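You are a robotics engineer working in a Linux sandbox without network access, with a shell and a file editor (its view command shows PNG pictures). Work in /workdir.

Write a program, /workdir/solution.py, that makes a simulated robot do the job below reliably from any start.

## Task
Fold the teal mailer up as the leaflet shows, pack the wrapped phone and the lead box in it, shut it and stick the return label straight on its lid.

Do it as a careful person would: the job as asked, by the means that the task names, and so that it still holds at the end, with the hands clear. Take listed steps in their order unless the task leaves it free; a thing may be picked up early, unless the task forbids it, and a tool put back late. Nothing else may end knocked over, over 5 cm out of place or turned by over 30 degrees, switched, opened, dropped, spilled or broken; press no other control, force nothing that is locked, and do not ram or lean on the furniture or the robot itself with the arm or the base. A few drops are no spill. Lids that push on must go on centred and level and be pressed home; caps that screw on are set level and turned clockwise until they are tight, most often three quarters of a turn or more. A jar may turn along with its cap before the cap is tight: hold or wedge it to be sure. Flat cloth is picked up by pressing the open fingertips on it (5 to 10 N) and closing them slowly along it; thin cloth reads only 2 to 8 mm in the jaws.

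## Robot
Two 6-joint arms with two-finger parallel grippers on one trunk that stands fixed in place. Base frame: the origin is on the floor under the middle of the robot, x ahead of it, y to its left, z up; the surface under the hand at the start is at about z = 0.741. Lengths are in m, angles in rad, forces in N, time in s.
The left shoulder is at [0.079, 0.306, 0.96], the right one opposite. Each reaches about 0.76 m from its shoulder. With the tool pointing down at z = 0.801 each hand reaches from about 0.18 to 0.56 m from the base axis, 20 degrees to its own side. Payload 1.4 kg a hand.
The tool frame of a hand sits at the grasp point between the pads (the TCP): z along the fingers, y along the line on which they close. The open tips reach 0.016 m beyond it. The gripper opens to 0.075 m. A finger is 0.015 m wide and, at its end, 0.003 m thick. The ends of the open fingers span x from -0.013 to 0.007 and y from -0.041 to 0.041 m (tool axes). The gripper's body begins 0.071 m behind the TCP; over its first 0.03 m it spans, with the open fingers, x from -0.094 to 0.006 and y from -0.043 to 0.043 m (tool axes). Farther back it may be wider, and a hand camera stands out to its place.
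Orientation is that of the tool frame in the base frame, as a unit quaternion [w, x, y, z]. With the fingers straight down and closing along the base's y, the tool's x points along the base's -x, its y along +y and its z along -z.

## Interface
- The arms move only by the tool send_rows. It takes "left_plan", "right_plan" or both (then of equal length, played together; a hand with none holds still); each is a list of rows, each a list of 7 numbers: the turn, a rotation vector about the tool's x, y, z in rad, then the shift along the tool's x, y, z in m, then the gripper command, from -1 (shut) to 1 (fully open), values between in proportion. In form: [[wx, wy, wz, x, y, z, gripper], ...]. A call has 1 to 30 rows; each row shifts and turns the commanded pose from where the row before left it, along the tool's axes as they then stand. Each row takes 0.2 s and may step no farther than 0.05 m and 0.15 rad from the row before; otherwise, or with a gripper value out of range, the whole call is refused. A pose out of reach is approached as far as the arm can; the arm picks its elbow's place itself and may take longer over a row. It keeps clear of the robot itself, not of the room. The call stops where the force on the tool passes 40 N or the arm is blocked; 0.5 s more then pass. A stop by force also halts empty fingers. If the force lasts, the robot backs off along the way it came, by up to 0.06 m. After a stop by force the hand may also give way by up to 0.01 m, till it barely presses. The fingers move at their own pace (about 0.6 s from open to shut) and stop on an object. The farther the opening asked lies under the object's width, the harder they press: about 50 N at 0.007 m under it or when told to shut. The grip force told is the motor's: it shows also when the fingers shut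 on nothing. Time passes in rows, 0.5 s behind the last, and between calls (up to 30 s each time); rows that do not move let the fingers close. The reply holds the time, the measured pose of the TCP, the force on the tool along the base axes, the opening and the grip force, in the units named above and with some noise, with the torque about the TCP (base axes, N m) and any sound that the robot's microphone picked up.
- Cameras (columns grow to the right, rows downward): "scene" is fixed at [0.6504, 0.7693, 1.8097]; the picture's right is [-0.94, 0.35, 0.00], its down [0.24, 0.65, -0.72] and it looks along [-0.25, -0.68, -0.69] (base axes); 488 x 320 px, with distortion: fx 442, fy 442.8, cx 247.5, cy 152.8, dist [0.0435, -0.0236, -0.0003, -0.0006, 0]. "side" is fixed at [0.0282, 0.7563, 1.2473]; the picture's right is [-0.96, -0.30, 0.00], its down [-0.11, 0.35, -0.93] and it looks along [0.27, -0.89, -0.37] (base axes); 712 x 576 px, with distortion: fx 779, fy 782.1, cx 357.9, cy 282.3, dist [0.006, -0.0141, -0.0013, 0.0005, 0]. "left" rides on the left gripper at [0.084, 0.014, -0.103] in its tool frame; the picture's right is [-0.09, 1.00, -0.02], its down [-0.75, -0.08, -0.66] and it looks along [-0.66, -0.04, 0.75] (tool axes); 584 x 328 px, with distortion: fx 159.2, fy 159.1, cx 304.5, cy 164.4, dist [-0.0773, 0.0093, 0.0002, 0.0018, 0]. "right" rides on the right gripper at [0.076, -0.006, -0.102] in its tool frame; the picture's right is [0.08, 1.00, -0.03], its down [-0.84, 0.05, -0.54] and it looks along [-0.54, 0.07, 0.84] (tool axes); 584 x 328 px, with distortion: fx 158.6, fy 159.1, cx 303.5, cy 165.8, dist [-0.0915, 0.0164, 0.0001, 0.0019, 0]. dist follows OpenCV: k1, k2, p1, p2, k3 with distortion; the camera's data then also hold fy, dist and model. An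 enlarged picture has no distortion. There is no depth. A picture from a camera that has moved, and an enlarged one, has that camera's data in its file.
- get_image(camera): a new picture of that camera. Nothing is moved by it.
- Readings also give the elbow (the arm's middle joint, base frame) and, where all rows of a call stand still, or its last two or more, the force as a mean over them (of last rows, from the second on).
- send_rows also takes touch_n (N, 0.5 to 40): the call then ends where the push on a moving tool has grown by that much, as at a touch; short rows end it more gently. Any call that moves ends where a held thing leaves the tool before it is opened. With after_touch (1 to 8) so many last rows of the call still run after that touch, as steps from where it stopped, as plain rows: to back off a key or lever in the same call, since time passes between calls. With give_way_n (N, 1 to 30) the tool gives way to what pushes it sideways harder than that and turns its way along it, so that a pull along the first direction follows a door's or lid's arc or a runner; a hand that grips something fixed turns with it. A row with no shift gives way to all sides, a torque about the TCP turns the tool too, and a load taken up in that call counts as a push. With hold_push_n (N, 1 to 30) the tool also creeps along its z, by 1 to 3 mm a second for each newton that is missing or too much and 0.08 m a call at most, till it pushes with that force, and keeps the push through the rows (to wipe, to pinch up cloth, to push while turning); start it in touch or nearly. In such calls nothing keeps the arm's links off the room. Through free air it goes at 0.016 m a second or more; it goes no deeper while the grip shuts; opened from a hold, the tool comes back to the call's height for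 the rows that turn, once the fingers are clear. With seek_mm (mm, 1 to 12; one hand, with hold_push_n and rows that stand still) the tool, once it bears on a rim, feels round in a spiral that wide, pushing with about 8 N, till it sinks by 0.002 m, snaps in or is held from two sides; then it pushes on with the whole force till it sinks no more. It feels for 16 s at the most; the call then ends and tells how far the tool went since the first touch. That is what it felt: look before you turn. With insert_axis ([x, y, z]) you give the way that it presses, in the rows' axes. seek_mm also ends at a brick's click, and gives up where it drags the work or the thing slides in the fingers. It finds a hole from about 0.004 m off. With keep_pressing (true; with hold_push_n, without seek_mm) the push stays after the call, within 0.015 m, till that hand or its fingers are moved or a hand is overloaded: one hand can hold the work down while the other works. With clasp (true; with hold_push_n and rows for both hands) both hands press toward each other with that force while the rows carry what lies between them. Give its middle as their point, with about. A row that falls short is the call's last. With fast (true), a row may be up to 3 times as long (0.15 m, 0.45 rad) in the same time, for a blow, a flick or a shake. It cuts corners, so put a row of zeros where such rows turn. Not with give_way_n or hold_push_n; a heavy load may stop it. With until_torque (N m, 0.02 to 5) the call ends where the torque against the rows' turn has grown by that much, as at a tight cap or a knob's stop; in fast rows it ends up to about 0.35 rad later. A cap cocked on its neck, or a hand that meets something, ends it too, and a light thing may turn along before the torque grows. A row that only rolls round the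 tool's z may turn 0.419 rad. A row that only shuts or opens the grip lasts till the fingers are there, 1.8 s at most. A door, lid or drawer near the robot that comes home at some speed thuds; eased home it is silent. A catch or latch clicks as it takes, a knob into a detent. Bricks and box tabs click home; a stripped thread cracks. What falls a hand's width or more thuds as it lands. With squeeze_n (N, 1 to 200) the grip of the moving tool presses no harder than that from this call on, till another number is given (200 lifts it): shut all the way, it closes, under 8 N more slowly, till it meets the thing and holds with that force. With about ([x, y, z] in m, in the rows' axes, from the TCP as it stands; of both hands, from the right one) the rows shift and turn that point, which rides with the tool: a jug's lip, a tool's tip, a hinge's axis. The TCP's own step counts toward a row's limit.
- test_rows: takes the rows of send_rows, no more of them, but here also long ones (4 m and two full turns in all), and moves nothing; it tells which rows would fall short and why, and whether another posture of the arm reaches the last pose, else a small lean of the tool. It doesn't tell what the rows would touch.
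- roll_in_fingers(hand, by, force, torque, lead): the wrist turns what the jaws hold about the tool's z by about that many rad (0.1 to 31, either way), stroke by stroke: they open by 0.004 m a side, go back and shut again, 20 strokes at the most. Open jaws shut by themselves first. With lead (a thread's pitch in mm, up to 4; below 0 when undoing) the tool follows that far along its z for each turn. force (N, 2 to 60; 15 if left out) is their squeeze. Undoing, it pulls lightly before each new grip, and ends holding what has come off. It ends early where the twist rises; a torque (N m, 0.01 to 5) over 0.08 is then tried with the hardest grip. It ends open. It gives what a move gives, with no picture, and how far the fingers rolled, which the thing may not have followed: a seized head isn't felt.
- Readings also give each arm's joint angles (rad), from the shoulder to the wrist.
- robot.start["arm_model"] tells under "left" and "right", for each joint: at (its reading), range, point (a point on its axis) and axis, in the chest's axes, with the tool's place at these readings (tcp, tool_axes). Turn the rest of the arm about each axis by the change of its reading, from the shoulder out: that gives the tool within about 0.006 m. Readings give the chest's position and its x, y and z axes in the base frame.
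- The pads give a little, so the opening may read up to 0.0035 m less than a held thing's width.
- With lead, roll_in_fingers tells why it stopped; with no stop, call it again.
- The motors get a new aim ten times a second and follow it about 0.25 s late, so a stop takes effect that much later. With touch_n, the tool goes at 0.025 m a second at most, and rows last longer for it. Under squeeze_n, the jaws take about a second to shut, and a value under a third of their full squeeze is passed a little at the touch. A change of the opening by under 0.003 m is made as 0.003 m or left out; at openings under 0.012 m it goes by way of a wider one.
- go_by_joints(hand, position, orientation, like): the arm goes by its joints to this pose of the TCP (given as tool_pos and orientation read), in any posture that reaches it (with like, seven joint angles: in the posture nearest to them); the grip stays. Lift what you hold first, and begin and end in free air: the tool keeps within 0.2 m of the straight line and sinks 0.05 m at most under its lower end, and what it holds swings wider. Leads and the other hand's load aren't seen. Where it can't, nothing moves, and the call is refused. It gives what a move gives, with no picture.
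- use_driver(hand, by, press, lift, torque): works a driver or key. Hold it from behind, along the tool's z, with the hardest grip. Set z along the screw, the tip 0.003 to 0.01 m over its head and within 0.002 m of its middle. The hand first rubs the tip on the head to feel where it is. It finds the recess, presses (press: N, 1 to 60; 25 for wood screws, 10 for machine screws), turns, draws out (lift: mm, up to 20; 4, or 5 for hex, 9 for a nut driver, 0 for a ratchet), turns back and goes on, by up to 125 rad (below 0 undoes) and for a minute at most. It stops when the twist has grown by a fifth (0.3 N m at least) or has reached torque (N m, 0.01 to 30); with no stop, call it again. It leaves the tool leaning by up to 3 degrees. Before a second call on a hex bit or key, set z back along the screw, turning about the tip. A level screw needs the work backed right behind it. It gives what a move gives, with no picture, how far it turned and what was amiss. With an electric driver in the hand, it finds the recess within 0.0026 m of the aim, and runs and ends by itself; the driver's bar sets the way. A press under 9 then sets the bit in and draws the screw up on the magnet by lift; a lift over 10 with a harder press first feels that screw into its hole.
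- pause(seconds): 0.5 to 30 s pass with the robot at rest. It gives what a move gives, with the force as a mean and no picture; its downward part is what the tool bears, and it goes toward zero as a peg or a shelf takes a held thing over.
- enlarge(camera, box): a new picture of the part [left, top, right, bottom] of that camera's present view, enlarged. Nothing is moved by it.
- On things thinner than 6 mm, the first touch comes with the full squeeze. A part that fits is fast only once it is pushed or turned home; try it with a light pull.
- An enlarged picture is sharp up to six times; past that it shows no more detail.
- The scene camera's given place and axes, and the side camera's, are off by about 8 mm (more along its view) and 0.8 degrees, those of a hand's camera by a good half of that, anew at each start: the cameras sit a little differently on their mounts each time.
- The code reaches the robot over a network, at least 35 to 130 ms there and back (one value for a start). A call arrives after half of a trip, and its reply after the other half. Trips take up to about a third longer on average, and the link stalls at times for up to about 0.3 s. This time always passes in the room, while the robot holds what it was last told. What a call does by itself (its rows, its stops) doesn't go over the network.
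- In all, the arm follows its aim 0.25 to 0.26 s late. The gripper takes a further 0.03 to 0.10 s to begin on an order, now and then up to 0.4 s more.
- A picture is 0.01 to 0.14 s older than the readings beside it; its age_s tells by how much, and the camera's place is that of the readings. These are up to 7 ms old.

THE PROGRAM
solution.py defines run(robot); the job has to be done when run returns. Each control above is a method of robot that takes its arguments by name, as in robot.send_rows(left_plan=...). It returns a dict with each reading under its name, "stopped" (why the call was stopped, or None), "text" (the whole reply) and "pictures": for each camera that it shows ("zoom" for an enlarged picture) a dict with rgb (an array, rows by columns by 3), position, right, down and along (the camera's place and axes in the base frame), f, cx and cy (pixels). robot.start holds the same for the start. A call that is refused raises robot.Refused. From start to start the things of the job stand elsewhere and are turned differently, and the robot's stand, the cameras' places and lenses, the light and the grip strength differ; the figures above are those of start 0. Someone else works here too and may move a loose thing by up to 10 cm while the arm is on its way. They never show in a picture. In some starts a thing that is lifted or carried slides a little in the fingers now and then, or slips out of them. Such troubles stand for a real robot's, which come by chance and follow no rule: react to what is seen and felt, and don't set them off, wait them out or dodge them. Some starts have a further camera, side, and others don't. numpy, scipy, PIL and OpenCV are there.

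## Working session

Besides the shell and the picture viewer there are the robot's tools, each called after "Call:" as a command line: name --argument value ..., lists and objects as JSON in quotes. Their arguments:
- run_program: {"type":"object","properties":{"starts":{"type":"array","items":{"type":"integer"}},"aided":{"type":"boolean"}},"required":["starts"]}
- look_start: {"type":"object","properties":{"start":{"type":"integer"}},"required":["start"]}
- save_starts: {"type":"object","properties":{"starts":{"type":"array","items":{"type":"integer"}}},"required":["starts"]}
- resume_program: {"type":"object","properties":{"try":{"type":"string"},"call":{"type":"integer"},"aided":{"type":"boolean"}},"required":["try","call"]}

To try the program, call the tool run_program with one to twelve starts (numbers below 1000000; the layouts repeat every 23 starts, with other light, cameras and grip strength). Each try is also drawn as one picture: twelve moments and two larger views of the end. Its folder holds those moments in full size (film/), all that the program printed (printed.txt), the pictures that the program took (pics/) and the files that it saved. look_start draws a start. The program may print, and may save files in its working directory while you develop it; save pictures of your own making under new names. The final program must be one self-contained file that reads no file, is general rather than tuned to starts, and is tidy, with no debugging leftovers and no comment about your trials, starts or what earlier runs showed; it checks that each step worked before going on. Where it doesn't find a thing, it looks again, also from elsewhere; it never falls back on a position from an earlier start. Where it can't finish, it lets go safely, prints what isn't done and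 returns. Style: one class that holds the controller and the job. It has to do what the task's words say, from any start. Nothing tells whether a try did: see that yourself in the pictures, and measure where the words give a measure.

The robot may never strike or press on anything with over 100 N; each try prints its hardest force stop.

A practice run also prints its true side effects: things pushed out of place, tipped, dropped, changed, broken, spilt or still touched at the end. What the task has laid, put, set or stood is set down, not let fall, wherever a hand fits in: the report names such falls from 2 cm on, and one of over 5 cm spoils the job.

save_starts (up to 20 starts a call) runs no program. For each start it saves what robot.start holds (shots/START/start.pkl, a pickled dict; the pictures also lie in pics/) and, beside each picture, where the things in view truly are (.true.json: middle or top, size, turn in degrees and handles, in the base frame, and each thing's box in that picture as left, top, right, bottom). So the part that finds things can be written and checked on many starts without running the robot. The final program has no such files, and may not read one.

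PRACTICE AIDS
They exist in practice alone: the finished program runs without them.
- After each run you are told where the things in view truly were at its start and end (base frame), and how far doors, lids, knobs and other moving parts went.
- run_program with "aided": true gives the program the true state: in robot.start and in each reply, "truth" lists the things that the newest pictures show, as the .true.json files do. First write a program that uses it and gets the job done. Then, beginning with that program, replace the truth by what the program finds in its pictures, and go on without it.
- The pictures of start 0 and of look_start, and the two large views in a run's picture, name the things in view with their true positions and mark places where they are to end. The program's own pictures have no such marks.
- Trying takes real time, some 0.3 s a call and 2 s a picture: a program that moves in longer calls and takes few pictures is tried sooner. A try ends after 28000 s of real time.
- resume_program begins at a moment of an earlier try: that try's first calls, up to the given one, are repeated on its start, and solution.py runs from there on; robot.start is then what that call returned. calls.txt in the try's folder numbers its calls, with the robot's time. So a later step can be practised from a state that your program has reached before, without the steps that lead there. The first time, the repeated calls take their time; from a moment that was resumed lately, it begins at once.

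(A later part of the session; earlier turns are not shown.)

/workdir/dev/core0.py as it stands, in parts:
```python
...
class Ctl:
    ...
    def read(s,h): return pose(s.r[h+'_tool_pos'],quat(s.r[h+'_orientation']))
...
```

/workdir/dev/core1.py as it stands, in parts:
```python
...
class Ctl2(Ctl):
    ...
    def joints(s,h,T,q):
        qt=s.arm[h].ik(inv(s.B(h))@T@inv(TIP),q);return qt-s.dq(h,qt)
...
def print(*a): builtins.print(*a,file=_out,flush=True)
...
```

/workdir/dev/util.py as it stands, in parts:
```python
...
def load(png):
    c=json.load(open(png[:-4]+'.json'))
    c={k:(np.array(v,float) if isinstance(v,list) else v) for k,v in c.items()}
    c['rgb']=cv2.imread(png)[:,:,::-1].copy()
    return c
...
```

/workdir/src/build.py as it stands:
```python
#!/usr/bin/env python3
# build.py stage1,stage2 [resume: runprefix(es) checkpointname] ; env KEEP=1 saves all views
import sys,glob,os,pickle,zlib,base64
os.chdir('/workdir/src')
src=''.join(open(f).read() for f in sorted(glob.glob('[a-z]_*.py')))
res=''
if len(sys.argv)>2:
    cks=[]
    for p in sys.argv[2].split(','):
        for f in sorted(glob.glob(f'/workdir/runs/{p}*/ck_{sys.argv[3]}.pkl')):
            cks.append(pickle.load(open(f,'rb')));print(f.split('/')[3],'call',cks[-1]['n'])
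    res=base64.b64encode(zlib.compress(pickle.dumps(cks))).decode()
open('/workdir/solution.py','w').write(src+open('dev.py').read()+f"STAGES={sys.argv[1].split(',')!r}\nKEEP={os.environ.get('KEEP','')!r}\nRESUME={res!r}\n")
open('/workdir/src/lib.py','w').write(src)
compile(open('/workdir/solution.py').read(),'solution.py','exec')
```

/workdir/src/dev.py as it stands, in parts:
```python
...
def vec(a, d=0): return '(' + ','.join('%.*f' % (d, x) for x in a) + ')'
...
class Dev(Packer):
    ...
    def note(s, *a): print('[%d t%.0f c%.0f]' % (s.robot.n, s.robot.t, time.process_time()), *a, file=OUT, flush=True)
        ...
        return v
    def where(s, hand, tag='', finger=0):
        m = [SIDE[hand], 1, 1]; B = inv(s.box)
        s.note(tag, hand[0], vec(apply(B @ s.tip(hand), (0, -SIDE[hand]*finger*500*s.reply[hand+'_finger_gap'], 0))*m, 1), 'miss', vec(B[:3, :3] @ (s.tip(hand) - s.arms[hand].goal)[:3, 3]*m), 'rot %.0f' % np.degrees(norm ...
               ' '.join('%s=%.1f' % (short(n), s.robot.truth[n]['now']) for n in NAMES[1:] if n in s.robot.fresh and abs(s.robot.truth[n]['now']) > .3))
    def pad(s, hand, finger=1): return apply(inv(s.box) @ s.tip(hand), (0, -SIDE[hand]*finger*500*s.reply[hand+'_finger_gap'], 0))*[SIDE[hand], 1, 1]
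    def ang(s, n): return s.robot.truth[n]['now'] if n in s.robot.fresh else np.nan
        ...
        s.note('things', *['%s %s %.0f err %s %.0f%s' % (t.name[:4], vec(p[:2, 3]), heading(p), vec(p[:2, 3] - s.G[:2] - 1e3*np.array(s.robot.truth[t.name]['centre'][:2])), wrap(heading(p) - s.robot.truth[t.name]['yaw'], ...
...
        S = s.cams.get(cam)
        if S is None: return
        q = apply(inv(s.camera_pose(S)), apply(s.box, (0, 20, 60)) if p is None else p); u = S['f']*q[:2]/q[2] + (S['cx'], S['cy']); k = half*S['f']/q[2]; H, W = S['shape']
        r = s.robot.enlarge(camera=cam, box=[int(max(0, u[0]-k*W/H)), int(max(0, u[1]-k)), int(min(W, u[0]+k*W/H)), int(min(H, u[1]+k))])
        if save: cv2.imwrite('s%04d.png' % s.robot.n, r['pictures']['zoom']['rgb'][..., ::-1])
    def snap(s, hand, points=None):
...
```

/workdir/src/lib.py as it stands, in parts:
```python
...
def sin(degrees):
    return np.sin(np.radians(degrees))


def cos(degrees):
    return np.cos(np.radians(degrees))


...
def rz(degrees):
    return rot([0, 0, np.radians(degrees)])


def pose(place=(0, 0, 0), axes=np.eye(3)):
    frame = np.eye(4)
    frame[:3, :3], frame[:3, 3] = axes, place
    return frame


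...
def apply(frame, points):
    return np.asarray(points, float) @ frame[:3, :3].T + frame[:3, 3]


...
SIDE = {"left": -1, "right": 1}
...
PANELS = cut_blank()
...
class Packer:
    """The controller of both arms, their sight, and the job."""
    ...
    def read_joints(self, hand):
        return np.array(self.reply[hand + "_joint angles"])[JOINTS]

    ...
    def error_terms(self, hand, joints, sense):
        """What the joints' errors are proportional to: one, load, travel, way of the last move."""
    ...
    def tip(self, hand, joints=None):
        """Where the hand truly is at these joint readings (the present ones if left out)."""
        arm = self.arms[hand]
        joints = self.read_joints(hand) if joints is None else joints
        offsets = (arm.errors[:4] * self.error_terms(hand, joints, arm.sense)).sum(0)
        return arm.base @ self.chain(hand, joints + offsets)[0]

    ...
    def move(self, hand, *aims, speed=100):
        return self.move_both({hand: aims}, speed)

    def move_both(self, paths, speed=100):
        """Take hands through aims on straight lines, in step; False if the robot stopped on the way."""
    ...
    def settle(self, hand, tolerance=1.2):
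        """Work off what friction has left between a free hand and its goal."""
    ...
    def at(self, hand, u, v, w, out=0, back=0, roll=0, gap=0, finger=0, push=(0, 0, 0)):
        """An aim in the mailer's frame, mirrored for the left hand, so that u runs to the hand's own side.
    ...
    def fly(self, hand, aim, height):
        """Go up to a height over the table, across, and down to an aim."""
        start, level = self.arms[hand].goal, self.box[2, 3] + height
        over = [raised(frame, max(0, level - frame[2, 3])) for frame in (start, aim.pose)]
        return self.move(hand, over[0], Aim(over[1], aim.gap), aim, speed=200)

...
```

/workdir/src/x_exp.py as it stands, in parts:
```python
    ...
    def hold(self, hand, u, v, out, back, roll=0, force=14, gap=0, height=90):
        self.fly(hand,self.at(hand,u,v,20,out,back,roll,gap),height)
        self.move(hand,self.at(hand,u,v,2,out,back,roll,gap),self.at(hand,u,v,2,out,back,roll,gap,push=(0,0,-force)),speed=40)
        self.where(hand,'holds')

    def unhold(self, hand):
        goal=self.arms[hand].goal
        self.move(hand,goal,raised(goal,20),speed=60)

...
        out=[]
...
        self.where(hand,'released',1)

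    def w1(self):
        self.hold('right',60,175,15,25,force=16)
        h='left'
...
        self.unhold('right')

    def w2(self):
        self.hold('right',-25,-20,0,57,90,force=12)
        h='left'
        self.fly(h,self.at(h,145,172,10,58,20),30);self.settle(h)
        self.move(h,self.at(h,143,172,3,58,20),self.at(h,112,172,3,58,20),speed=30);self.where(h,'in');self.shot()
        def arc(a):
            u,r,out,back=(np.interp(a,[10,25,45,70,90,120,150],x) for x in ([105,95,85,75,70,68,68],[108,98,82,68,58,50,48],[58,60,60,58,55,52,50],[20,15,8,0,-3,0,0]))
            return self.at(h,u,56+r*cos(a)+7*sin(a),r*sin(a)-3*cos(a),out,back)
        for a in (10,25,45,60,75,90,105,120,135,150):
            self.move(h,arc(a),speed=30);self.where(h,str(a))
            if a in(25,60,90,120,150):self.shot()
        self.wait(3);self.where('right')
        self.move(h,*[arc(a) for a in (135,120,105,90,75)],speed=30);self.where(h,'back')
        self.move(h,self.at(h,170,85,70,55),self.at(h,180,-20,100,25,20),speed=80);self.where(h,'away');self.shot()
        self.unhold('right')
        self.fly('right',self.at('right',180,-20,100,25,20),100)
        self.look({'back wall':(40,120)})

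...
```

Call:
resume_program --try "031_start14" --call 100 --aided true

```text
start 14: the program ran to its end; ended at 172 s after 29 calls; force stops 0; side effects: none; picture: runs/034_start14/film.png
truly, at the start (base frame, m): teal mailer middle [0.36, -0.04, 0.737], turned -100.0 degrees; wrapped phone middle [0.601, 0.161, 0.744], turned -140.0 degrees; teal mailer inside top [0.364, -0.041, 0.738], turned -100.0 degrees; lead box middle [0.392, 0.243, 0.745], turned -154.0 degrees; return label middle [0.521, -0.296, 0.811], turned -110.0 degrees; teal mailer left front ear middle [0.297, 0.085, 0.737], turned to -0.0 degrees (shut 90.0, open 0.0); teal mailer right outer wall middle [0.339, -0.159, 0.737], turned to -0.0 degrees (shut 90.0, open 0.0); teal mailer right front ear middle [0.258, -0.137, 0.737], turned to -0.0 degrees (shut 90.0, open 0.0); teal mailer left wall top middle [0.386, 0.109, 0.737], turned to 0.0 degrees (shut 90.0, open 0.0); teal mailer right wall top middle [0.334, -0.189, 0.737], turned to 0.0 degrees (shut 90.0, open 0.0); teal mailer left outer wall middle [0.381, 0.078, 0.737], turned to -0.0 degrees (shut 90.0, open 0.0); teal mailer left inner wall middle [0.391, 0.139, 0.737], turned to 0.0 degrees (shut 90.0, open 0.0); teal mailer front wall middle [0.277, -0.026, 0.737], turned to 0.0 degrees (shut 90.0, open 0.0); teal mailer right inner wall middle [0.329, -0.22, 0.737], turned to 0.0 degrees (shut 90.0, open 0.0); teal mailer right back ear middle [0.423, -0.166, 0.737], turned to 0.0 degrees (shut 90.0, open 0.0); teal mailer back wall middle [0.444, -0.055, 0.737], turned to -0.0 degrees (shut 90.0, open 0.0)
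truly, at the end (base frame, m): teal mailer middle [0.388, -0.028, 0.737], turned -93.0 degrees; wrapped phone middle [0.4, 0.327, 0.744], turned 90.0 degrees; teal mailer inside top [0.392, -0.028, 0.738], turned -93.0 degrees; lead box middle [0.299, 0.332, 0.745], turned 89.0 degrees; return label middle [0.521, -0.296, 0.811], turned -110.0 degrees; teal mailer left lid wing middle [0.564, 0.067, 0.737], turned to 0.0 degrees (shut 90.0, open 0.0); teal mailer right lid wing middle [0.553, -0.141, 0.737], turned to 0.2 degrees (shut 90.0, open 0.0); teal mailer lid middle [0.557, -0.037, 0.737], turned to 0.0 degrees (shut 90.0, open 0.0); teal mailer left back ear middle [0.477, 0.081, 0.737], turned to 0.0 degrees (shut 90.0, open 0.0); teal mailer right back ear middle [0.465, -0.145, 0.737], turned to 0.1 degrees (shut 90.0, open 0.0); teal mailer back wall middle [0.473, -0.032, 0.737], turned to -0.0 degrees (shut 90.0, open 0.0); teal mailer tuck flap middle [0.637, -0.041, 0.737], turned to 0.1 degrees (shut 90.0, open 0.0); teal mailer left wall top middle [0.396, 0.123, 0.737], turned to 0.1 degrees (shut 90.0, open 0.0); teal mailer left outer wall middle [0.394, 0.092, 0.737], turned to -0.0 degrees (shut 90.0, open 0.0); teal mailer right outer wall middle [0.382, -0.148, 0.737], turned to 0.0 degrees (shut 90.0, open 0.0); teal mailer left inner wall middle [0.397, 0.154, 0.737], turned to -0.0 degrees (shut 90.0, open 0.0)
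truly, parts that move: teal mailer left front ear turns from 90 (shut) to 0 (open) degrees: -0 at the start, -0 to -0 on the way, 0 at the end; teal mailer right outer wall turns from 90 (shut) to 0 (open) degrees: -0 at the start, -0 to -0 on the way, 0 at the end; teal mailer right front ear turns from 90 (shut) to 0 (open) degrees: -0 at the start, -0 to -0 on the way, 0 at the end; teal mailer left wall top turns from 90 (shut) to 0 (open) degrees: 0 at the start, 0 to 0.1 on the way, 0.1 at the end; teal mailer right wall top turns from 90 (shut) to 0 (open) degrees: 0 at the start, 0 to 0.1 on the way, 0.1 at the end; teal mailer left outer wall turns from 90 (shut) to 0 (open) degrees: -0 at the start, -0 to -0 on the way, -0 at the end; teal mailer left inner wall turns from 90 (shut) to 0 (open) degrees: 0 at the start, 0 to 0 on the way, -0 at the end; teal mailer front wall turns from 90 (shut) to 0 (open) degrees: 0 at the start, 0 to 0 on the way, 0 at the end
```

```bash
cd /workdir; dev/L
```

```text
# 034_start14
[102 t147 c0] holds r (61.8,170.5,-0.0) miss (2,-5,-2) rot 1 F (3,-3,19) gap 0.0
[109 t156 c0] pushed l (128.5,178.0,2.4) miss (-1,0,1) rot 0 F (8,-4,1) gap 20.5
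[111 t157 c1] lifted l (128.5,178.1,2.6) miss (-1,0,0) rot 0 F (7,-4,1) gap 20.5
[113 t159 c1] lifted l (86.0,173.7,14.8) miss (-43,-5,10) rot 7 F (2,-3,2) gap 20.0
[115 t160 c1] lifted l (85.3,180.3,19.4) miss (-43,2,11) rot 8 F (2,-3,1) gap 20.0
[117 t161 c1] lifted l (83.3,179.9,23.3) miss (-45,1,12) rot 8 F (4,-7,1) gap 20.0
[119 t162 c1] lifted l (82.1,180.0,24.8) miss (-45,1,10) rot 8 F (3,-6,1) gap 20.0
[121 t164 c1] lifted l (80.4,181.5,28.7) miss (-46,3,10) rot 8 F (3,-4,0) gap 20.0
[123 t165 c1] lifted l (79.9,182.9,30.9) miss (-45,4,9) rot 8 F (3,-4,0) gap 20.0
[125 t167 c1] lifted l (77.2,181.4,32.4) miss (-46,3,8) rot 8 F (3,-5,1) gap 20.0
[126 t169 c1] released l (146.1,173.3,16.6) miss (2,-5,-9) rot 1 F (-2,5,-1) gap 20.0
[129 t172 c1] == checkpoint w1 call 129
```

View /workdir/view/a.png

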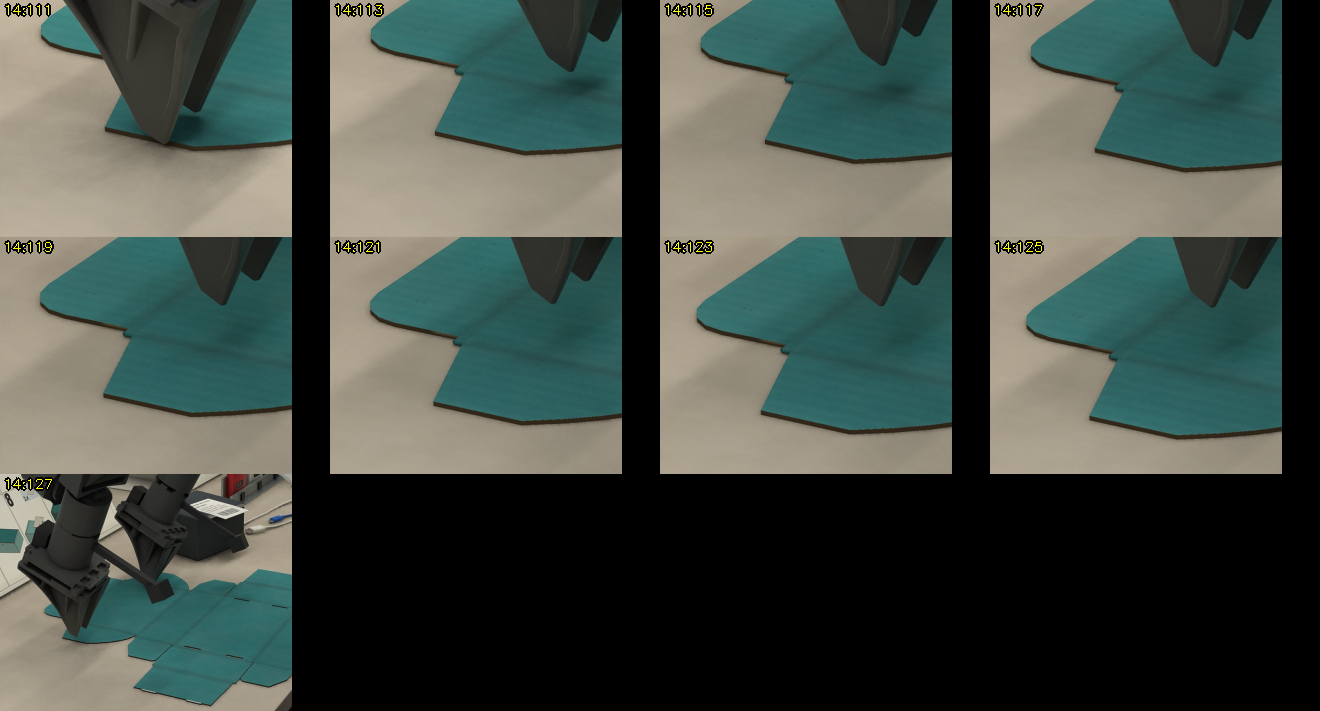

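```bash
cd /workdir/src; python3 - <<'E'
s=open('x_exp.py').read()
a=s.index('    def lift_edge');b=s.index('    def w2')
s=s[:a]+'''    def lift_edge(self, hand, place, radius, angle, name, push=6, press=18, lean=8, turn=0.3):
        """place(r, w, lean, push, press) -> aim"""
        self.fly(hand,place(radius+5,10,lean,0,0),30);self.settle(hand)
        self.move(hand,place(radius+5,-1.5,lean,0,0),speed=25)
        self.move(hand,place(radius-3,-1.5,lean,0,0),place(radius-3,-1.5,lean,2,0),place(radius-3,-1.5,lean,4,1),speed=15)
        self.where(hand,'touch',1)
        self.move(hand,place(radius-3,-1.5,lean,4,press),place(radius-3,-1.5,lean,push,press),speed=15)
        self.where(hand,'pressed',1)
        out=[]
        for a in np.linspace(0,angle,9):
            aim=place(radius*cos(a)-3,radius*sin(a),lean-turn*a,push,0)
            self.move(hand,aim,speed=12);self.shot(half=30,p=aim.pose[:3,3],save=len(out)%4==0);out.append('%.0f:%.0f%s'%(a,self.ang(name),vec(self.pad(hand)[[0,2]])))
            if norm((self.tip(hand)-aim.pose)[:3,3])>25:break
        self.note(*out)
        self.move(hand,place(radius*cos(a),radius*sin(a),lean-turn*a,0,0),place(radius+12,radius*sin(a)+3,lean,0,0),speed=30)
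        self.shot(half=60,p=aim.pose[:3,3])
        self.where(hand,'released',1)

    def w1(self):
        self.hold('right',60,175,15,25,force=16)
        h='left'
        self.lift_edge(h,lambda r,w,lean,F,P:self.at(h,82.5+r,178,w+2.5,lean,20,gap=20,finger=1,push=(-F,0,-P)),49.8,32,'left lid wing')
        self.unhold('right')

'''+s[b:]
open('x_exp.py','w').write(s)
s=open('dev.py').read()
s=s.replace("def shot(s, cam='side', half=170, p=None):","def shot(s, cam='side', half=170, p=None, save=True):").replace("        cv2.imwrite('s%04d.png' % s.robot.n, r['pictures']","        if save: cv2.imwrite('s%04d.png' % s.robot.n, r['pictures']")
open('dev.py','w').write(s)
E
./build.py w1 031_start14 d1
```

```text
031_start14 call 100
```

Call:
resume_program --try "031_start14" --call 100 --aided true

```text
start 14: the program ran to its end; ended at 175 s after 30 calls; force stops 0; side effects: none; picture: runs/035_start14/film.png
truly, at the start (base frame, m): teal mailer middle [0.36, -0.04, 0.737], turned -100.0 degrees; wrapped phone middle [0.601, 0.161, 0.744], turned -140.0 degrees; teal mailer inside top [0.364, -0.041, 0.738], turned -100.0 degrees; lead box middle [0.392, 0.243, 0.745], turned -154.0 degrees; return label middle [0.521, -0.296, 0.811], turned -110.0 degrees; teal mailer left front ear middle [0.297, 0.085, 0.737], turned to -0.0 degrees (shut 90.0, open 0.0); teal mailer right outer wall middle [0.339, -0.159, 0.737], turned to -0.0 degrees (shut 90.0, open 0.0); teal mailer right front ear middle [0.258, -0.137, 0.737], turned to -0.0 degrees (shut 90.0, open 0.0); teal mailer left wall top middle [0.386, 0.109, 0.737], turned to 0.0 degrees (shut 90.0, open 0.0); teal mailer right wall top middle [0.334, -0.189, 0.737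], turned to 0.0 degrees (shut 90.0, open 0.0); teal mailer left outer wall middle [0.381, 0.078, 0.737], turned to -0.0 degrees (shut 90.0, open 0.0); teal mailer left inner wall middle [0.391, 0.139, 0.737], turned to 0.0 degrees (shut 90.0, open 0.0); teal mailer front wall middle [0.277, -0.026, 0.737], turned to 0.0 degrees (shut 90.0, open 0.0); teal mailer right inner wall middle [0.329, -0.22, 0.737], turned to 0.0 degrees (shut 90.0, open 0.0); teal mailer right back ear middle [0.423, -0.166, 0.737], turned to 0.0 degrees (shut 90.0, open 0.0); teal mailer back wall middle [0.444, -0.055, 0.737], turned to -0.0 degrees (shut 90.0, open 0.0)
truly, at the end (base frame, m): teal mailer middle [0.388, -0.028, 0.737], turned -93.0 degrees; wrapped phone middle [0.4, 0.327, 0.744], turned 90.0 degrees; teal mailer inside top [0.392, -0.028, 0.738], turned -93.0 degrees; lead box middle [0.299, 0.332, 0.745], turned 89.0 degrees; return label middle [0.521, -0.296, 0.811], turned -110.0 degrees; teal mailer left lid wing middle [0.563, 0.067, 0.742], turned to 13.3 degrees (shut 90.0, open 0.0); teal mailer right lid wing middle [0.553, -0.141, 0.737], turned to 0.2 degrees (shut 90.0, open 0.0); teal mailer lid middle [0.556, -0.037, 0.737], turned to 0.0 degrees (shut 90.0, open 0.0); teal mailer left back ear middle [0.477, 0.081, 0.737], turned to 0.0 degrees (shut 90.0, open 0.0); teal mailer right back ear middle [0.465, -0.145, 0.737], turned to 0.1 degrees (shut 90.0, open 0.0); teal mailer back wall middle [0.473, -0.032, 0.737], turned to -0.0 degrees (shut 90.0, open 0.0); teal mailer tuck flap middle [0.637, -0.041, 0.737], turned to 0.1 degrees (shut 90.0, open 0.0); teal mailer left wall top middle [0.396, 0.123, 0.737], turned to 0.1 degrees (shut 90.0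, open 0.0); teal mailer left outer wall middle [0.394, 0.092, 0.737], turned to -0.0 degrees (shut 90.0, open 0.0); teal mailer right outer wall middle [0.381, -0.148, 0.737], turned to 0.0 degrees (shut 90.0, open 0.0); teal mailer left inner wall middle [0.397, 0.154, 0.737], turned to -0.0 degrees (shut 90.0, open 0.0)
truly, parts that move: teal mailer left front ear turns from 90 (shut) to 0 (open) degrees: -0 at the start, -0 to -0 on the way, 0 at the end; teal mailer right outer wall turns from 90 (shut) to 0 (open) degrees: -0 at the start, -0 to -0 on the way, 0 at the end; teal mailer right front ear turns from 90 (shut) to 0 (open) degrees: -0 at the start, -0 to -0 on the way, 0 at the end; teal mailer left wall top turns from 90 (shut) to 0 (open) degrees: 0 at the start, 0 to 0.1 on the way, 0.1 at the end; teal mailer right wall top turns from 90 (shut) to 0 (open) degrees: 0 at the start, 0 to 0.1 on the way, 0.1 at the end; teal mailer left outer wall turns from 90 (shut) to 0 (open) degrees: -0 at the start, -0 to -0 on the way, -0 at the end; teal mailer left inner wall turns from 90 (shut) to 0 (open) degrees: 0 at the start, 0 to 0 on the way, -0 at the end; teal mailer front wall turns from 90 (shut) to 0 (open) degrees: 0 at the start, 0 to 0 on the way, 0 at the end
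```

```bash
cd /workdir; dev/L
```

```text
# 035_start14
[102 t147 c1] holds r (61.8,170.5,-0.0) miss (2,-5,-2) rot 1 F (3,-3,19) gap 0.0
[109 t156 c1] touch l (129.1,177.5,1.1) miss (-0,-0,0) rot 0 F (5,-6,2) gap 20.3
[110 t158 c1] pressed l (128.9,175.0,-1.6) miss (-1,-3,-3) rot 1 F (6,-0,21) gap 20.3
[126 t169 c1] 0:0(129,2) 4:0(128,3) 8:7(127,8) 12:15(126,14) 16:24(123,22) 20:30(121,27) 24:40(117,33) 28:18(88,35)
[128 t171 c1] released l (144.7,173.7,19.4) miss (0,-4,-10) rot 1 F (-3,7,-1) gap 20.0 lW=13.3
[130 t174 c1] == checkpoint w1 call 130
```

View /workdir/view/a.png

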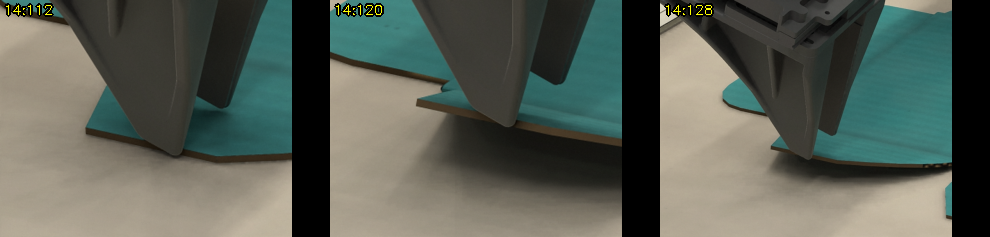

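```bash
cd /workdir/src; ./build.py w2 035_start14 w1
```

```text
035_start14 call 130
```

Call:
resume_program --try "035_start14" --call 130 --aided true

```text
start 14: the program ran to its end; ended at 223 s after 30 calls; force stops 0; side effects: none; picture: runs/036_start14/film.png
truly, at the start (base frame, m): teal mailer middle [0.36, -0.04, 0.737], turned -100.0 degrees; wrapped phone middle [0.601, 0.161, 0.744], turned -140.0 degrees; teal mailer inside top [0.364, -0.041, 0.738], turned -100.0 degrees; lead box middle [0.392, 0.243, 0.745], turned -154.0 degrees; return label middle [0.521, -0.296, 0.811], turned -110.0 degrees; teal mailer left front ear middle [0.297, 0.085, 0.737], turned to -0.0 degrees (shut 90.0, open 0.0); teal mailer right outer wall middle [0.339, -0.159, 0.737], turned to -0.0 degrees (shut 90.0, open 0.0); teal mailer right front ear middle [0.258, -0.137, 0.737], turned to -0.0 degrees (shut 90.0, open 0.0); teal mailer left wall top middle [0.386, 0.109, 0.737], turned to 0.0 degrees (shut 90.0, open 0.0); teal mailer right wall top middle [0.334, -0.189, 0.737], turned to 0.0 degrees (shut 90.0, open 0.0); teal mailer left outer wall middle [0.381, 0.078, 0.737], turned to -0.0 degrees (shut 90.0, open 0.0); teal mailer left inner wall middle [0.391, 0.139, 0.737], turned to 0.0 degrees (shut 90.0, open 0.0); teal mailer front wall middle [0.277, -0.026, 0.737], turned to 0.0 degrees (shut 90.0, open 0.0); teal mailer right inner wall middle [0.329, -0.22, 0.737], turned to 0.0 degrees (shut 90.0, open 0.0); teal mailer right back ear middle [0.423, -0.166, 0.737], turned to 0.0 degrees (shut 90.0, open 0.0); teal mailer back wall middle [0.444, -0.055, 0.737], turned to -0.0 degrees (shut 90.0, open 0.0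)
truly, at the end (base frame, m): teal mailer middle [0.388, -0.028, 0.737], turned -93.0 degrees; wrapped phone middle [0.4, 0.327, 0.744], turned 90.0 degrees; teal mailer inside top [0.392, -0.028, 0.738], turned -93.0 degrees; lead box middle [0.299, 0.332, 0.745], turned 89.0 degrees; return label middle [0.521, -0.296, 0.811], turned -110.0 degrees; teal mailer left inner wall middle [0.398, 0.154, 0.737], turned to -0.0 degrees (shut 90.0, open 0.0); teal mailer left wall top middle [0.396, 0.123, 0.737], turned to 0.0 degrees (shut 90.0, open 0.0); teal mailer right inner wall middle [0.377, -0.21, 0.737], turned to -0.0 degrees (shut 90.0, open 0.0); teal mailer right wall top middle [0.379, -0.179, 0.737], turned to 0.1 degrees (shut 90.0, open 0.0); teal mailer left outer wall middle [0.395, 0.092, 0.737], turned to -0.0 degrees (shut 90.0, open 0.0); teal mailer right outer wall middle [0.381, -0.148, 0.737], turned to 0.0 degrees (shut 90.0, open 0.0); teal mailer left front ear middle [0.311, 0.09, 0.737], turned to 0.0 degrees (shut 90.0, open 0.0); teal mailer right front ear middle [0.298, -0.136, 0.737], turned to 0.0 degrees (shut 90.0, open 0.0); teal mailer left back ear middle [0.478, 0.08, 0.737], turned to -0.0 degrees (shut 90.0, open 0.0); teal mailer right back ear middle [0.464, -0.146, 0.737], turned to 0.1 degrees (shut 90.0, open 0.0); teal mailer front wall middle [0.303, -0.023, 0.737], turned to 0.0 degrees (shut 90.0, open 0.0)
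truly, parts that move: teal mailer left front ear turns from 90 (shut) to 0 (open) degrees: -0 at the start, -0 to -0 on the way, 0 at the end; teal mailer right outer wall turns from 90 (shut) to 0 (open) degrees: -0 at the start, -0 to -0 on the way, 0 at the end; teal mailer right front ear turns from 90 (shut) to 0 (open) degrees: -0 at the start, -0 to -0 on the way, 0 at the end; teal mailer left wall top turns from 90 (shut) to 0 (open) degrees: 0 at the start, 0 to 0.1 on the way, 0 at the end; teal mailer right wall top turns from 90 (shut) to 0 (open) degrees: 0 at the start, 0 to 0.1 on the way, 0.1 at the end; teal mailer left outer wall turns from 90 (shut) to 0 (open) degrees: -0 at the start, -0 to -0 on the way, -0 at the end; teal mailer left inner wall turns from 90 (shut) to 0 (open) degrees: 0 at the start, 0 to 0 on the way, -0 at the end; teal mailer front wall turns from 90 (shut) to 0 (open) degrees: 0 at the start, 0 to 0 on the way, 0 at the end
```

```bash
cd /workdir; dev/L
```

```text
# 036_start14
  !! call 132 t181 ['right_plan']  right hand out of reach, approached as far as the arm can: row 6 (row 6: the arm would meet the robot's body; short by 0.018 m and 0.07 rad)
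[132 t181 c1] holds r (-28.0,-22.7,1.2) miss (-3,-3,-1) rot 1 F (2,-1,9) gap 0.0 lW=13.3
[135 t187 c1] in l (116.1,171.3,1.5) miss (4,-1,-1) rot 1 F (1,1,0) gap 0.0 lW=19.8
[137 t189 c1] 10 l (108.5,161.9,4.9) miss (4,-2,-11) rot 1 F (2,4,-2) gap 0.0 bw=0.5 lW=27.8
[138 t191 c1] 25 l (101.7,150.7,27.2) miss (7,3,-11) rot 2 F (1,0,-3) gap 0.0 bw=7.0 l=2.5 lW=42.2
[140 t193 c1] 45 l (84.3,115.9,47.5) miss (-1,-3,-8) rot 1 F (-0,0,-2) gap 0.0 lW=29.3
[141 t194 c1] 60 l (79.9,97.0,55.2) miss (1,-2,-7) rot 1 F (0,-0,-2) gap 0.0 lW=29.3
[143 t196 c1] 75 l (74.3,80.0,56.9) miss (1,0,-6) rot 0 F (0,2,-1) gap 0.0 lW=29.3
[144 t198 c1] 90 l (70.9,59.6,51.5) miss (1,-3,-6) rot 1 F (0,4,-3) gap 0.0 lW=29.3
[146 t199 c1] 105 l (69.4,45.6,47.3) miss (0,-3,-6) rot 1 F (-0,5,-2) gap 0.0 lW=29.3
[147 t200 c1] 120 l (68.7,34.0,39.2) miss (1,-3,-6) rot 1 F (-0,3,-2) gap 0.0 lW=29.3
[149 t202 c1] 135 l (69.7,23.0,30.9) miss (2,-3,-6) rot 1 F (-0,3,-3) gap 0.0 lW=29.3
[150 t203 c1] 150 l (68.7,14.7,21.6) miss (1,-3,-5) rot 1 F (0,4,-2) gap 0.0 lW=29.3
[152 t207 c1]  r (-28.2,-23.2,1.0) miss (-3,-3,-1) rot 1 F (2,-1,9) gap 0.0 lW=29.3
[153 t211 c1] back l (73.3,81.3,63.2) miss (-0,2,1) rot 0 F (-0,-3,1) gap 0.0 lW=29.3
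[154 t215 c1] away l (179.9,-20.5,98.9) miss (-0,-1,-1) rot 1 F (1,3,0) gap 0.0
[159 t222 c1] look 295 0.47 [391. -31.] -93.5 err [-2.  0.] -0.5 tilt 0 bw=37
[160 t223 c1] == checkpoint w2 call 160
```

View /workdir/view/a.png

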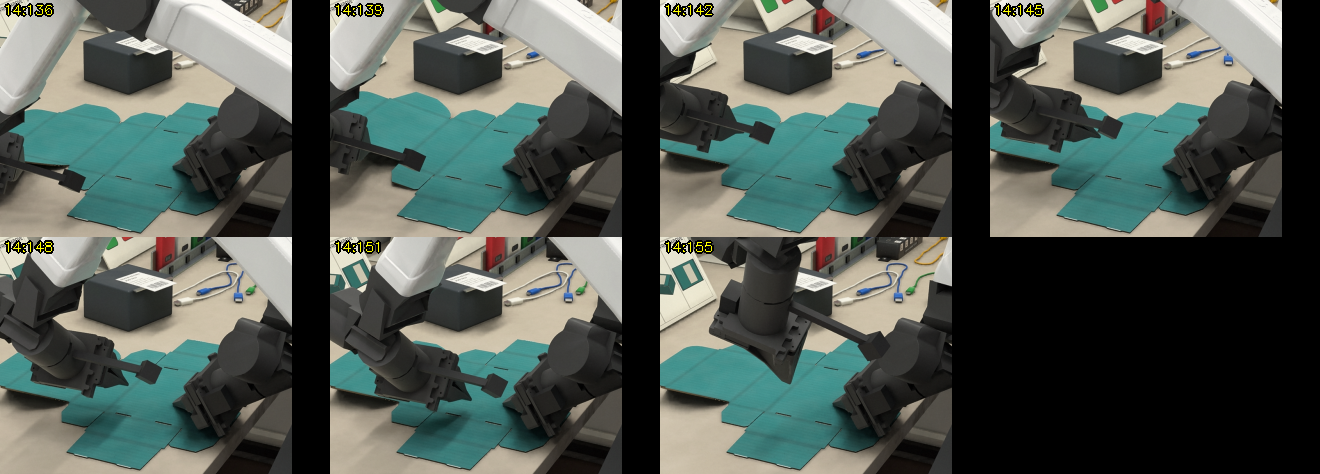

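```bash
cd /workdir/src; python3 - <<'E'
s=open('x_exp.py').read()
s=s.replace("self.move(h,self.at(h,143,172,3,58,20),self.at(h,112,172,3,58,20),speed=30)","self.move(h,self.at(h,143,172,3,58,20),self.at(h,100,172,3,60,20),self.at(h,72,168,6,62,20),speed=30)")
s=s.replace("([105,95,85,75,70,68,68],[108,98,82,68,58,50,48],[58,60,60,58,55,52,50],[20,15,8,0,-3,0,0])","([72,72,70,68,66,66,66],[108,98,82,68,58,50,48],[66,68,66,60,55,52,50],[18,12,4,-2,-5,0,0])")
s=s.replace("self.hold('right',-25,-20,0,57,90,force=12)","self.hold('right',-25,-15,5,55,90,force=10,height=50)")
open('x_exp.py','w').write(s)
s=open('dev.py').read()
s=s.replace("    def where(s,","""    def move_both(s, paths, speed=100):
        r = Packer.move_both(s, paths, speed)
        for h in paths:
            a = s.arms[h]
            print(SIDE[h], norm(a.push), *a.joints.round(4), *s.read_joints(h), *a.sense.round(2), *s.error_terms(h, a.joints, a.sense)[1].round(2), file=open('lag.txt', 'a'))
        return r
    def where(s,""")
open('dev.py','w').write(s)
E
./build.py w2 035_start14 w1
```

```text
035_start14 call 130
```

Call:
resume_program --try "035_start14" --call 130 --aided true

```text
start 14: the program ran to its end; ended at 227 s after 33 calls; force stops 0; side effects: none; picture: runs/037_start14/film.png
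truly, at the start (base frame, m): teal mailer middle [0.36, -0.04, 0.737], turned -100.0 degrees; wrapped phone middle [0.601, 0.161, 0.744], turned -140.0 degrees; teal mailer inside top [0.364, -0.041, 0.738], turned -100.0 degrees; lead box middle [0.392, 0.243, 0.745], turned -154.0 degrees; return label middle [0.521, -0.296, 0.811], turned -110.0 degrees; teal mailer left front ear middle [0.297, 0.085, 0.737], turned to -0.0 degrees (shut 90.0, open 0.0); teal mailer right outer wall middle [0.339, -0.159, 0.737], turned to -0.0 degrees (shut 90.0, open 0.0); teal mailer right front ear middle [0.258, -0.137, 0.737], turned to -0.0 degrees (shut 90.0, open 0.0); teal mailer left wall top middle [0.386, 0.109, 0.737], turned to 0.0 degrees (shut 90.0, open 0.0); teal mailer right wall top middle [0.334, -0.189, 0.737], turned to 0.0 degrees (shut 90.0, open 0.0); teal mailer left outer wall middle [0.381, 0.078, 0.737], turned to -0.0 degrees (shut 90.0, open 0.0); teal mailer left inner wall middle [0.391, 0.139, 0.737], turned to 0.0 degrees (shut 90.0, open 0.0); teal mailer front wall middle [0.277, -0.026, 0.737], turned to 0.0 degrees (shut 90.0, open 0.0); teal mailer right inner wall middle [0.329, -0.22, 0.737], turned to 0.0 degrees (shut 90.0, open 0.0); teal mailer right back ear middle [0.423, -0.166, 0.737], turned to 0.0 degrees (shut 90.0, open 0.0); teal mailer back wall middle [0.444, -0.055, 0.737], turned to -0.0 degrees (shut 90.0, open 0.0)
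truly, at the end (base frame, m): teal mailer middle [0.387, -0.032, 0.737], turned -96.0 degrees; wrapped phone middle [0.4, 0.327, 0.744], turned 90.0 degrees; teal mailer inside top [0.39, -0.033, 0.738], turned -96.0 degrees; lead box middle [0.299, 0.332, 0.745], turned 89.0 degrees; return label middle [0.521, -0.296, 0.811], turned -110.0 degrees; teal mailer right inner wall middle [0.368, -0.213, 0.737], turned to -0.0 degrees (shut 90.0, open 0.0); teal mailer left inner wall middle [0.405, 0.149, 0.737], turned to -0.0 degrees (shut 90.0, open 0.0); teal mailer right wall top middle [0.371, -0.183, 0.737], turned to 0.1 degrees (shut 90.0, open 0.0); teal mailer left wall top middle [0.402, 0.118, 0.737], turned to 0.0 degrees (shut 90.0, open 0.0); teal mailer right lid wing middle [0.457, -0.144, 0.848], turned to 0.1 degrees (shut 90.0, open 0.0); teal mailer right outer wall middle [0.374, -0.151, 0.737], turned to 0.0 degrees (shut 90.0, open 0.0); teal mailer left outer wall middle [0.399, 0.087, 0.737], turned to 0.0 degrees (shut 90.0, open 0.0); teal mailer right back ear middle [0.437, -0.151, 0.763], turned to -1.2 degrees (shut 90.0, open 0.0); teal mailer left lid wing middle [0.47, 0.063, 0.85], turned to 21.7 degrees (shut 90.0, open 0.0); teal mailer left front ear middle [0.315, 0.089, 0.737], turned to 0.0 degrees (shut 90.0, open 0.0); teal mailer left back ear middle [0.46, 0.074, 0.763], turned to -1.2 degrees (shut 90.0, open 0.0)
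truly, parts that move: teal mailer left front ear turns from 90 (shut) to 0 (open) degrees: -0 at the start, -0 to -0 on the way, 0 at the end; teal mailer right outer wall turns from 90 (shut) to 0 (open) degrees: -0 at the start, -0 to -0 on the way, 0 at the end; teal mailer right front ear turns from 90 (shut) to 0 (open) degrees: -0 at the start, -0 to -0 on the way, 0 at the end; teal mailer left wall top turns from 90 (shut) to 0 (open) degrees: 0 at the start, 0 to 0.1 on the way, 0 at the end; teal mailer right wall top turns from 90 (shut) to 0 (open) degrees: 0 at the start, 0 to 0.1 on the way, 0.1 at the end; teal mailer left outer wall turns from 90 (shut) to 0 (open) degrees: -0 at the start, -0 to -0 on the way, 0 at the end; teal mailer left inner wall turns from 90 (shut) to 0 (open) degrees: 0 at the start, 0 to 0 on the way, -0 at the end; teal mailer front wall turns from 90 (shut) to 0 (open) degrees: 0 at the start, 0 to 0 on the way, 0 at the end
```

```bash
cd /workdir; dev/L
```

```text
# 037_start14
[132 t181 c0] holds r (-28.3,-18.2,1.4) miss (-3,-3,-1) rot 1 F (1,-1,11) gap 0.0 lW=13.3
[138 t192 c1] in l (79.5,171.2,2.9) miss (8,3,-3) rot 1 F (2,1,1) gap 0.0 bw=1.6 lW=45.4
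[140 t193 c1] 10 l (75.6,165.3,11.5) miss (4,2,-4) rot 2 F (0,-4,2) gap 0.0 bw=6.5 l=1.8 lW=43.5
[141 t195 c1] 25 l (77.6,149.0,21.4) miss (6,1,-17) rot 2 F (1,0,-3) gap 0.0 bw=13.3 l=3.4 lW=39.9
[143 t197 c1] 45 l (80.7,127.3,43.4) miss (11,8,-13) rot 3 F (1,-0,-4) gap 0.0 bw=32.0 l=4.2 lW=36.7
[144 t198 c1] 60 l (81.4,112.5,54.9) miss (13,14,-7) rot 3 F (3,5,-3) gap 0.0 bw=46.0 l=4.2 lW=34.0
[146 t200 c1] 75 l (77.2,94.0,58.4) miss (10,14,-4) rot 3 F (2,6,-2) gap 0.0 bw=62.9 l=1.8 lW=27.2
[147 t202 c1] 90 l (76.9,73.5,61.5) miss (11,11,4) rot 2 F (3,3,2) gap 0.0 bw=80.3 l=1.9 lW=22.9
[149 t203 c1] 105 l (76.7,62.5,58.7) miss (11,14,6) rot 2 F (5,6,2) gap 0.0 bw=90.7 l=1.3 lW=22.1
[150 t205 c1] 120 l (75.9,46.7,56.5) miss (10,10,12) rot 2 F (6,4,5) gap 0.0 bw=105.9 l=1.3 lW=21.8
[152 t206 c1] 135 l (64.0,28.5,42.7) miss (-2,2,6) rot 1 F (0,3,-1) gap 0.0 bw=131.9 l=1.2 lW=21.7
[153 t208 c1] 150 l (64.1,25.5,35.9) miss (-2,8,9) rot 2 F (1,4,1) gap 0.0 bw=139.0 l=1.2 lbe=-2.7 lW=21.7
[155 t211 c1]  r (-26.2,-17.9,1.4) miss (-1,-3,-1) rot 0 F (1,-0,11) gap 0.0 bw=139.3 l=1.2 lbe=-3.7 lW=21.7
[156 t215 c1] back l (68.0,81.2,62.8) miss (0,2,0) rot 0 F (0,-3,1) gap 0.0 bw=77.1 l=1.1 lbe=-1.2 lW=21.7
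[157 t219 c1] away l (182.3,-20.6,97.0) miss (2,-1,-3) rot 1 F (1,3,-1) gap 0.0 bw=76.7 l=1.1 lbe=-1.2 lW=21.7
[162 t225 c1] look 558 0.87 [390. -34.] -95.8 err [-2.  1.] 0.2 tilt 0 bw=78 lW=0(22)
[163 t227 c1] == checkpoint w2 call 163
```

View /workdir/view/a.png

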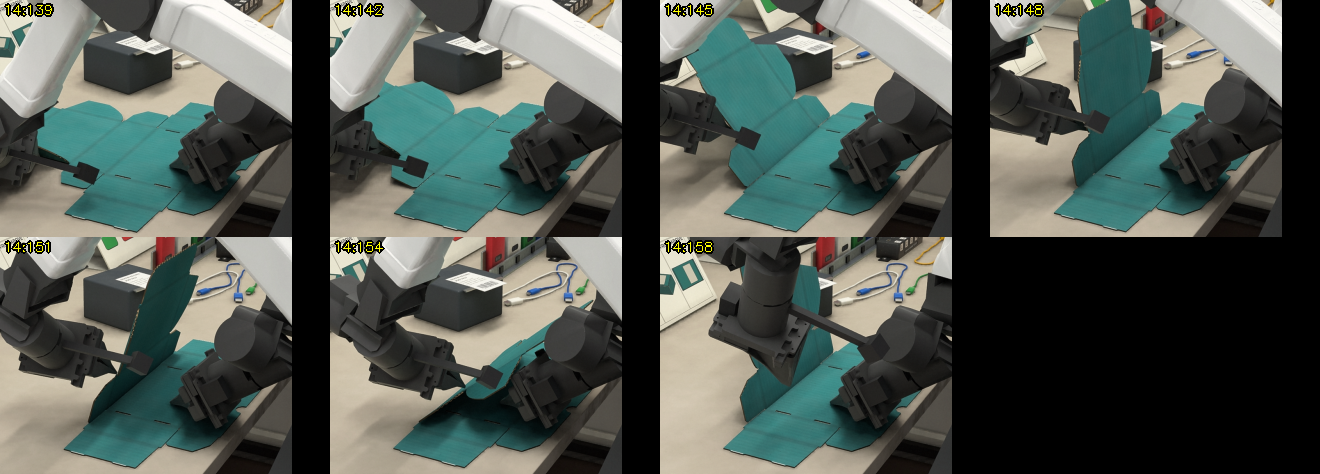

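```bash
cd /workdir; dev/T <<'E'
import json
im=np.full((700,900,3),255,np.uint8)
def P(p): return (int(450-p[1]*.8),int(690-p[0]*.8))
for s in range(23):
    T={}
    for f in glob.glob(f'/workdir/shots/{s}/**/*.true.json',recursive=True):
        d=json.load(open(f)); d=d if isinstance(d,list) else d.get('things',d.get('truth'))
        for t in d: T[t['name']]=t
    L=T['return label'];M=T['teal mailer']
    c=1e3*np.array(L['centre']);F=pose(c,rz(L['yaw']))@pose((0,37,0))
    k=apply(F,[(-60,-59,0),(60,-59,0),(60,59,0),(-60,59,0)])
    print(s,np.round(1e3*np.array(M['centre'][:2])),M['yaw'],'label',c[:2],L['yaw'],'ymax %.0f at x %.0f'%(k[:,1].max(),k[k[:,1].argmax(),0]), L['size'])
    cv2.polylines(im,[np.int32([P(p) for p in k])],True,(0,0,200));cv2.putText(im,str(s),P(F[:3,3]),0,.4,(0,0,200))
    cv2.putText(im,str(s),P(1e3*np.array(M['centre'])),0,.4,(150,100,0))
for p in PANELS.values(): cv2.polylines(im,[np.int32([P(q) for q in apply(pose((400,0,0),rz(-90)),np.c_[p.outline,np.zeros(len(p.outline))])])],True,(150,150,0))
cv2.imwrite('/workdir/view/a.png',im)
E
```

```text
0 [ 268. -105.] -62.0 label [ 363. -404.] -117.0 ymax -341 at x 371 [0.06, 0.09, 0.0]
1 [420. -58.] -49.0 label [ 577. -269.] -122.0 ymax -206 at x 590 [0.06, 0.09, 0.0]
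2 [339. -69.] -99.0 label [ 472. -371.] -109.0 ymax -307 at x 471 [0.06, 0.09, 0.0]
3 [320. -77.] -74.0 label [ 403. -345.] -67.0 ymax -252 at x 468 [0.06, 0.09, 0.0]
4 [435. -17.] -128.0 label [ 609. -317.] -79.0 ymax -240 at x 692 [0.06, 0.09, 0.0]
5 [491.  44.] -100.0 label [ 560. -257.] -119.0 ymax -194 at x 570 [0.06, 0.09, 0.0]
6 [282.  -2.] -67.0 label [ 497. -329.] -93.0 ymax -268 at x 478 [0.06, 0.09, 0.0]
7 [333.   9.] -100.0 label [ 515. -289.] -116.0 ymax -225 at x 522 [0.06, 0.09, 0.0]
8 [427.  56.] -88.0 label [ 566. -201.] -99.0 ymax -138 at x 554 [0.06, 0.09, 0.0]
9 [280. -35.] -114.0 label [ 339. -304.] -105.0 ymax -240 at x 333 [0.06, 0.09, 0.0]
10 [239. -46.] -109.0 label [ 481. -386.] -92.0 ymax -325 at x 461 [0.06, 0.09, 0.0]
11 [351.  54.] -125.0 label [ 525. -250.] -115.0 ymax -186 at x 530 [0.06, 0.09, 0.0]
12 [ 407. -170.] -101.0 label [ 534. -435.] -103.0 ymax -372 at x 526 [0.06, 0.09, 0.0]
13 [369. -85.] -91.0 label [ 586. -318.] -114.0 ymax -254 at x 590 [0.06, 0.09, 0.0]
14 [360. -40.] -100.0 label [ 521. -296.] -110.0 ymax -232 at x 521 [0.06, 0.09, 0.0]
15 [ 271. -124.] -86.0 label [ 378. -382.] -110.0 ymax -318 at x 378 [0.06, 0.09, 0.0]
16 [ 328. -124.] -95.0 label [ 457. -393.] -75.0 ymax -310 at x 534 [0.06, 0.09, 0.0]
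17 [ 326. -106.] -107.0 label [ 547. -322.] -118.0 ymax -259 at x 556 [0.06, 0.09, 0.0]
18 [ 338. -105.] -84.0 label [ 488. -373.] -86.0 ymax -306 at x 580 [0.06, 0.09, 0.0]
19 [451. -35.] -102.0 label [ 564. -318.] -109.0 ymax -254 at x 563 [0.06, 0.09, 0.0]
20 [253. -22.] -91.0 label [ 376. -322.] -71.0 ymax -234 at x 447 [0.06, 0.09, 0.0]
21 [448. -14.] -89.0 label [ 580. -275.] -62.0 ymax -177 at x 637 [0.06, 0.09, 0.0]
22 [ 314. -139.] -79.0 label [ 489. -388.] -98.0 ymax -326 at x 476 [0.06, 0.09, 0.0]
```

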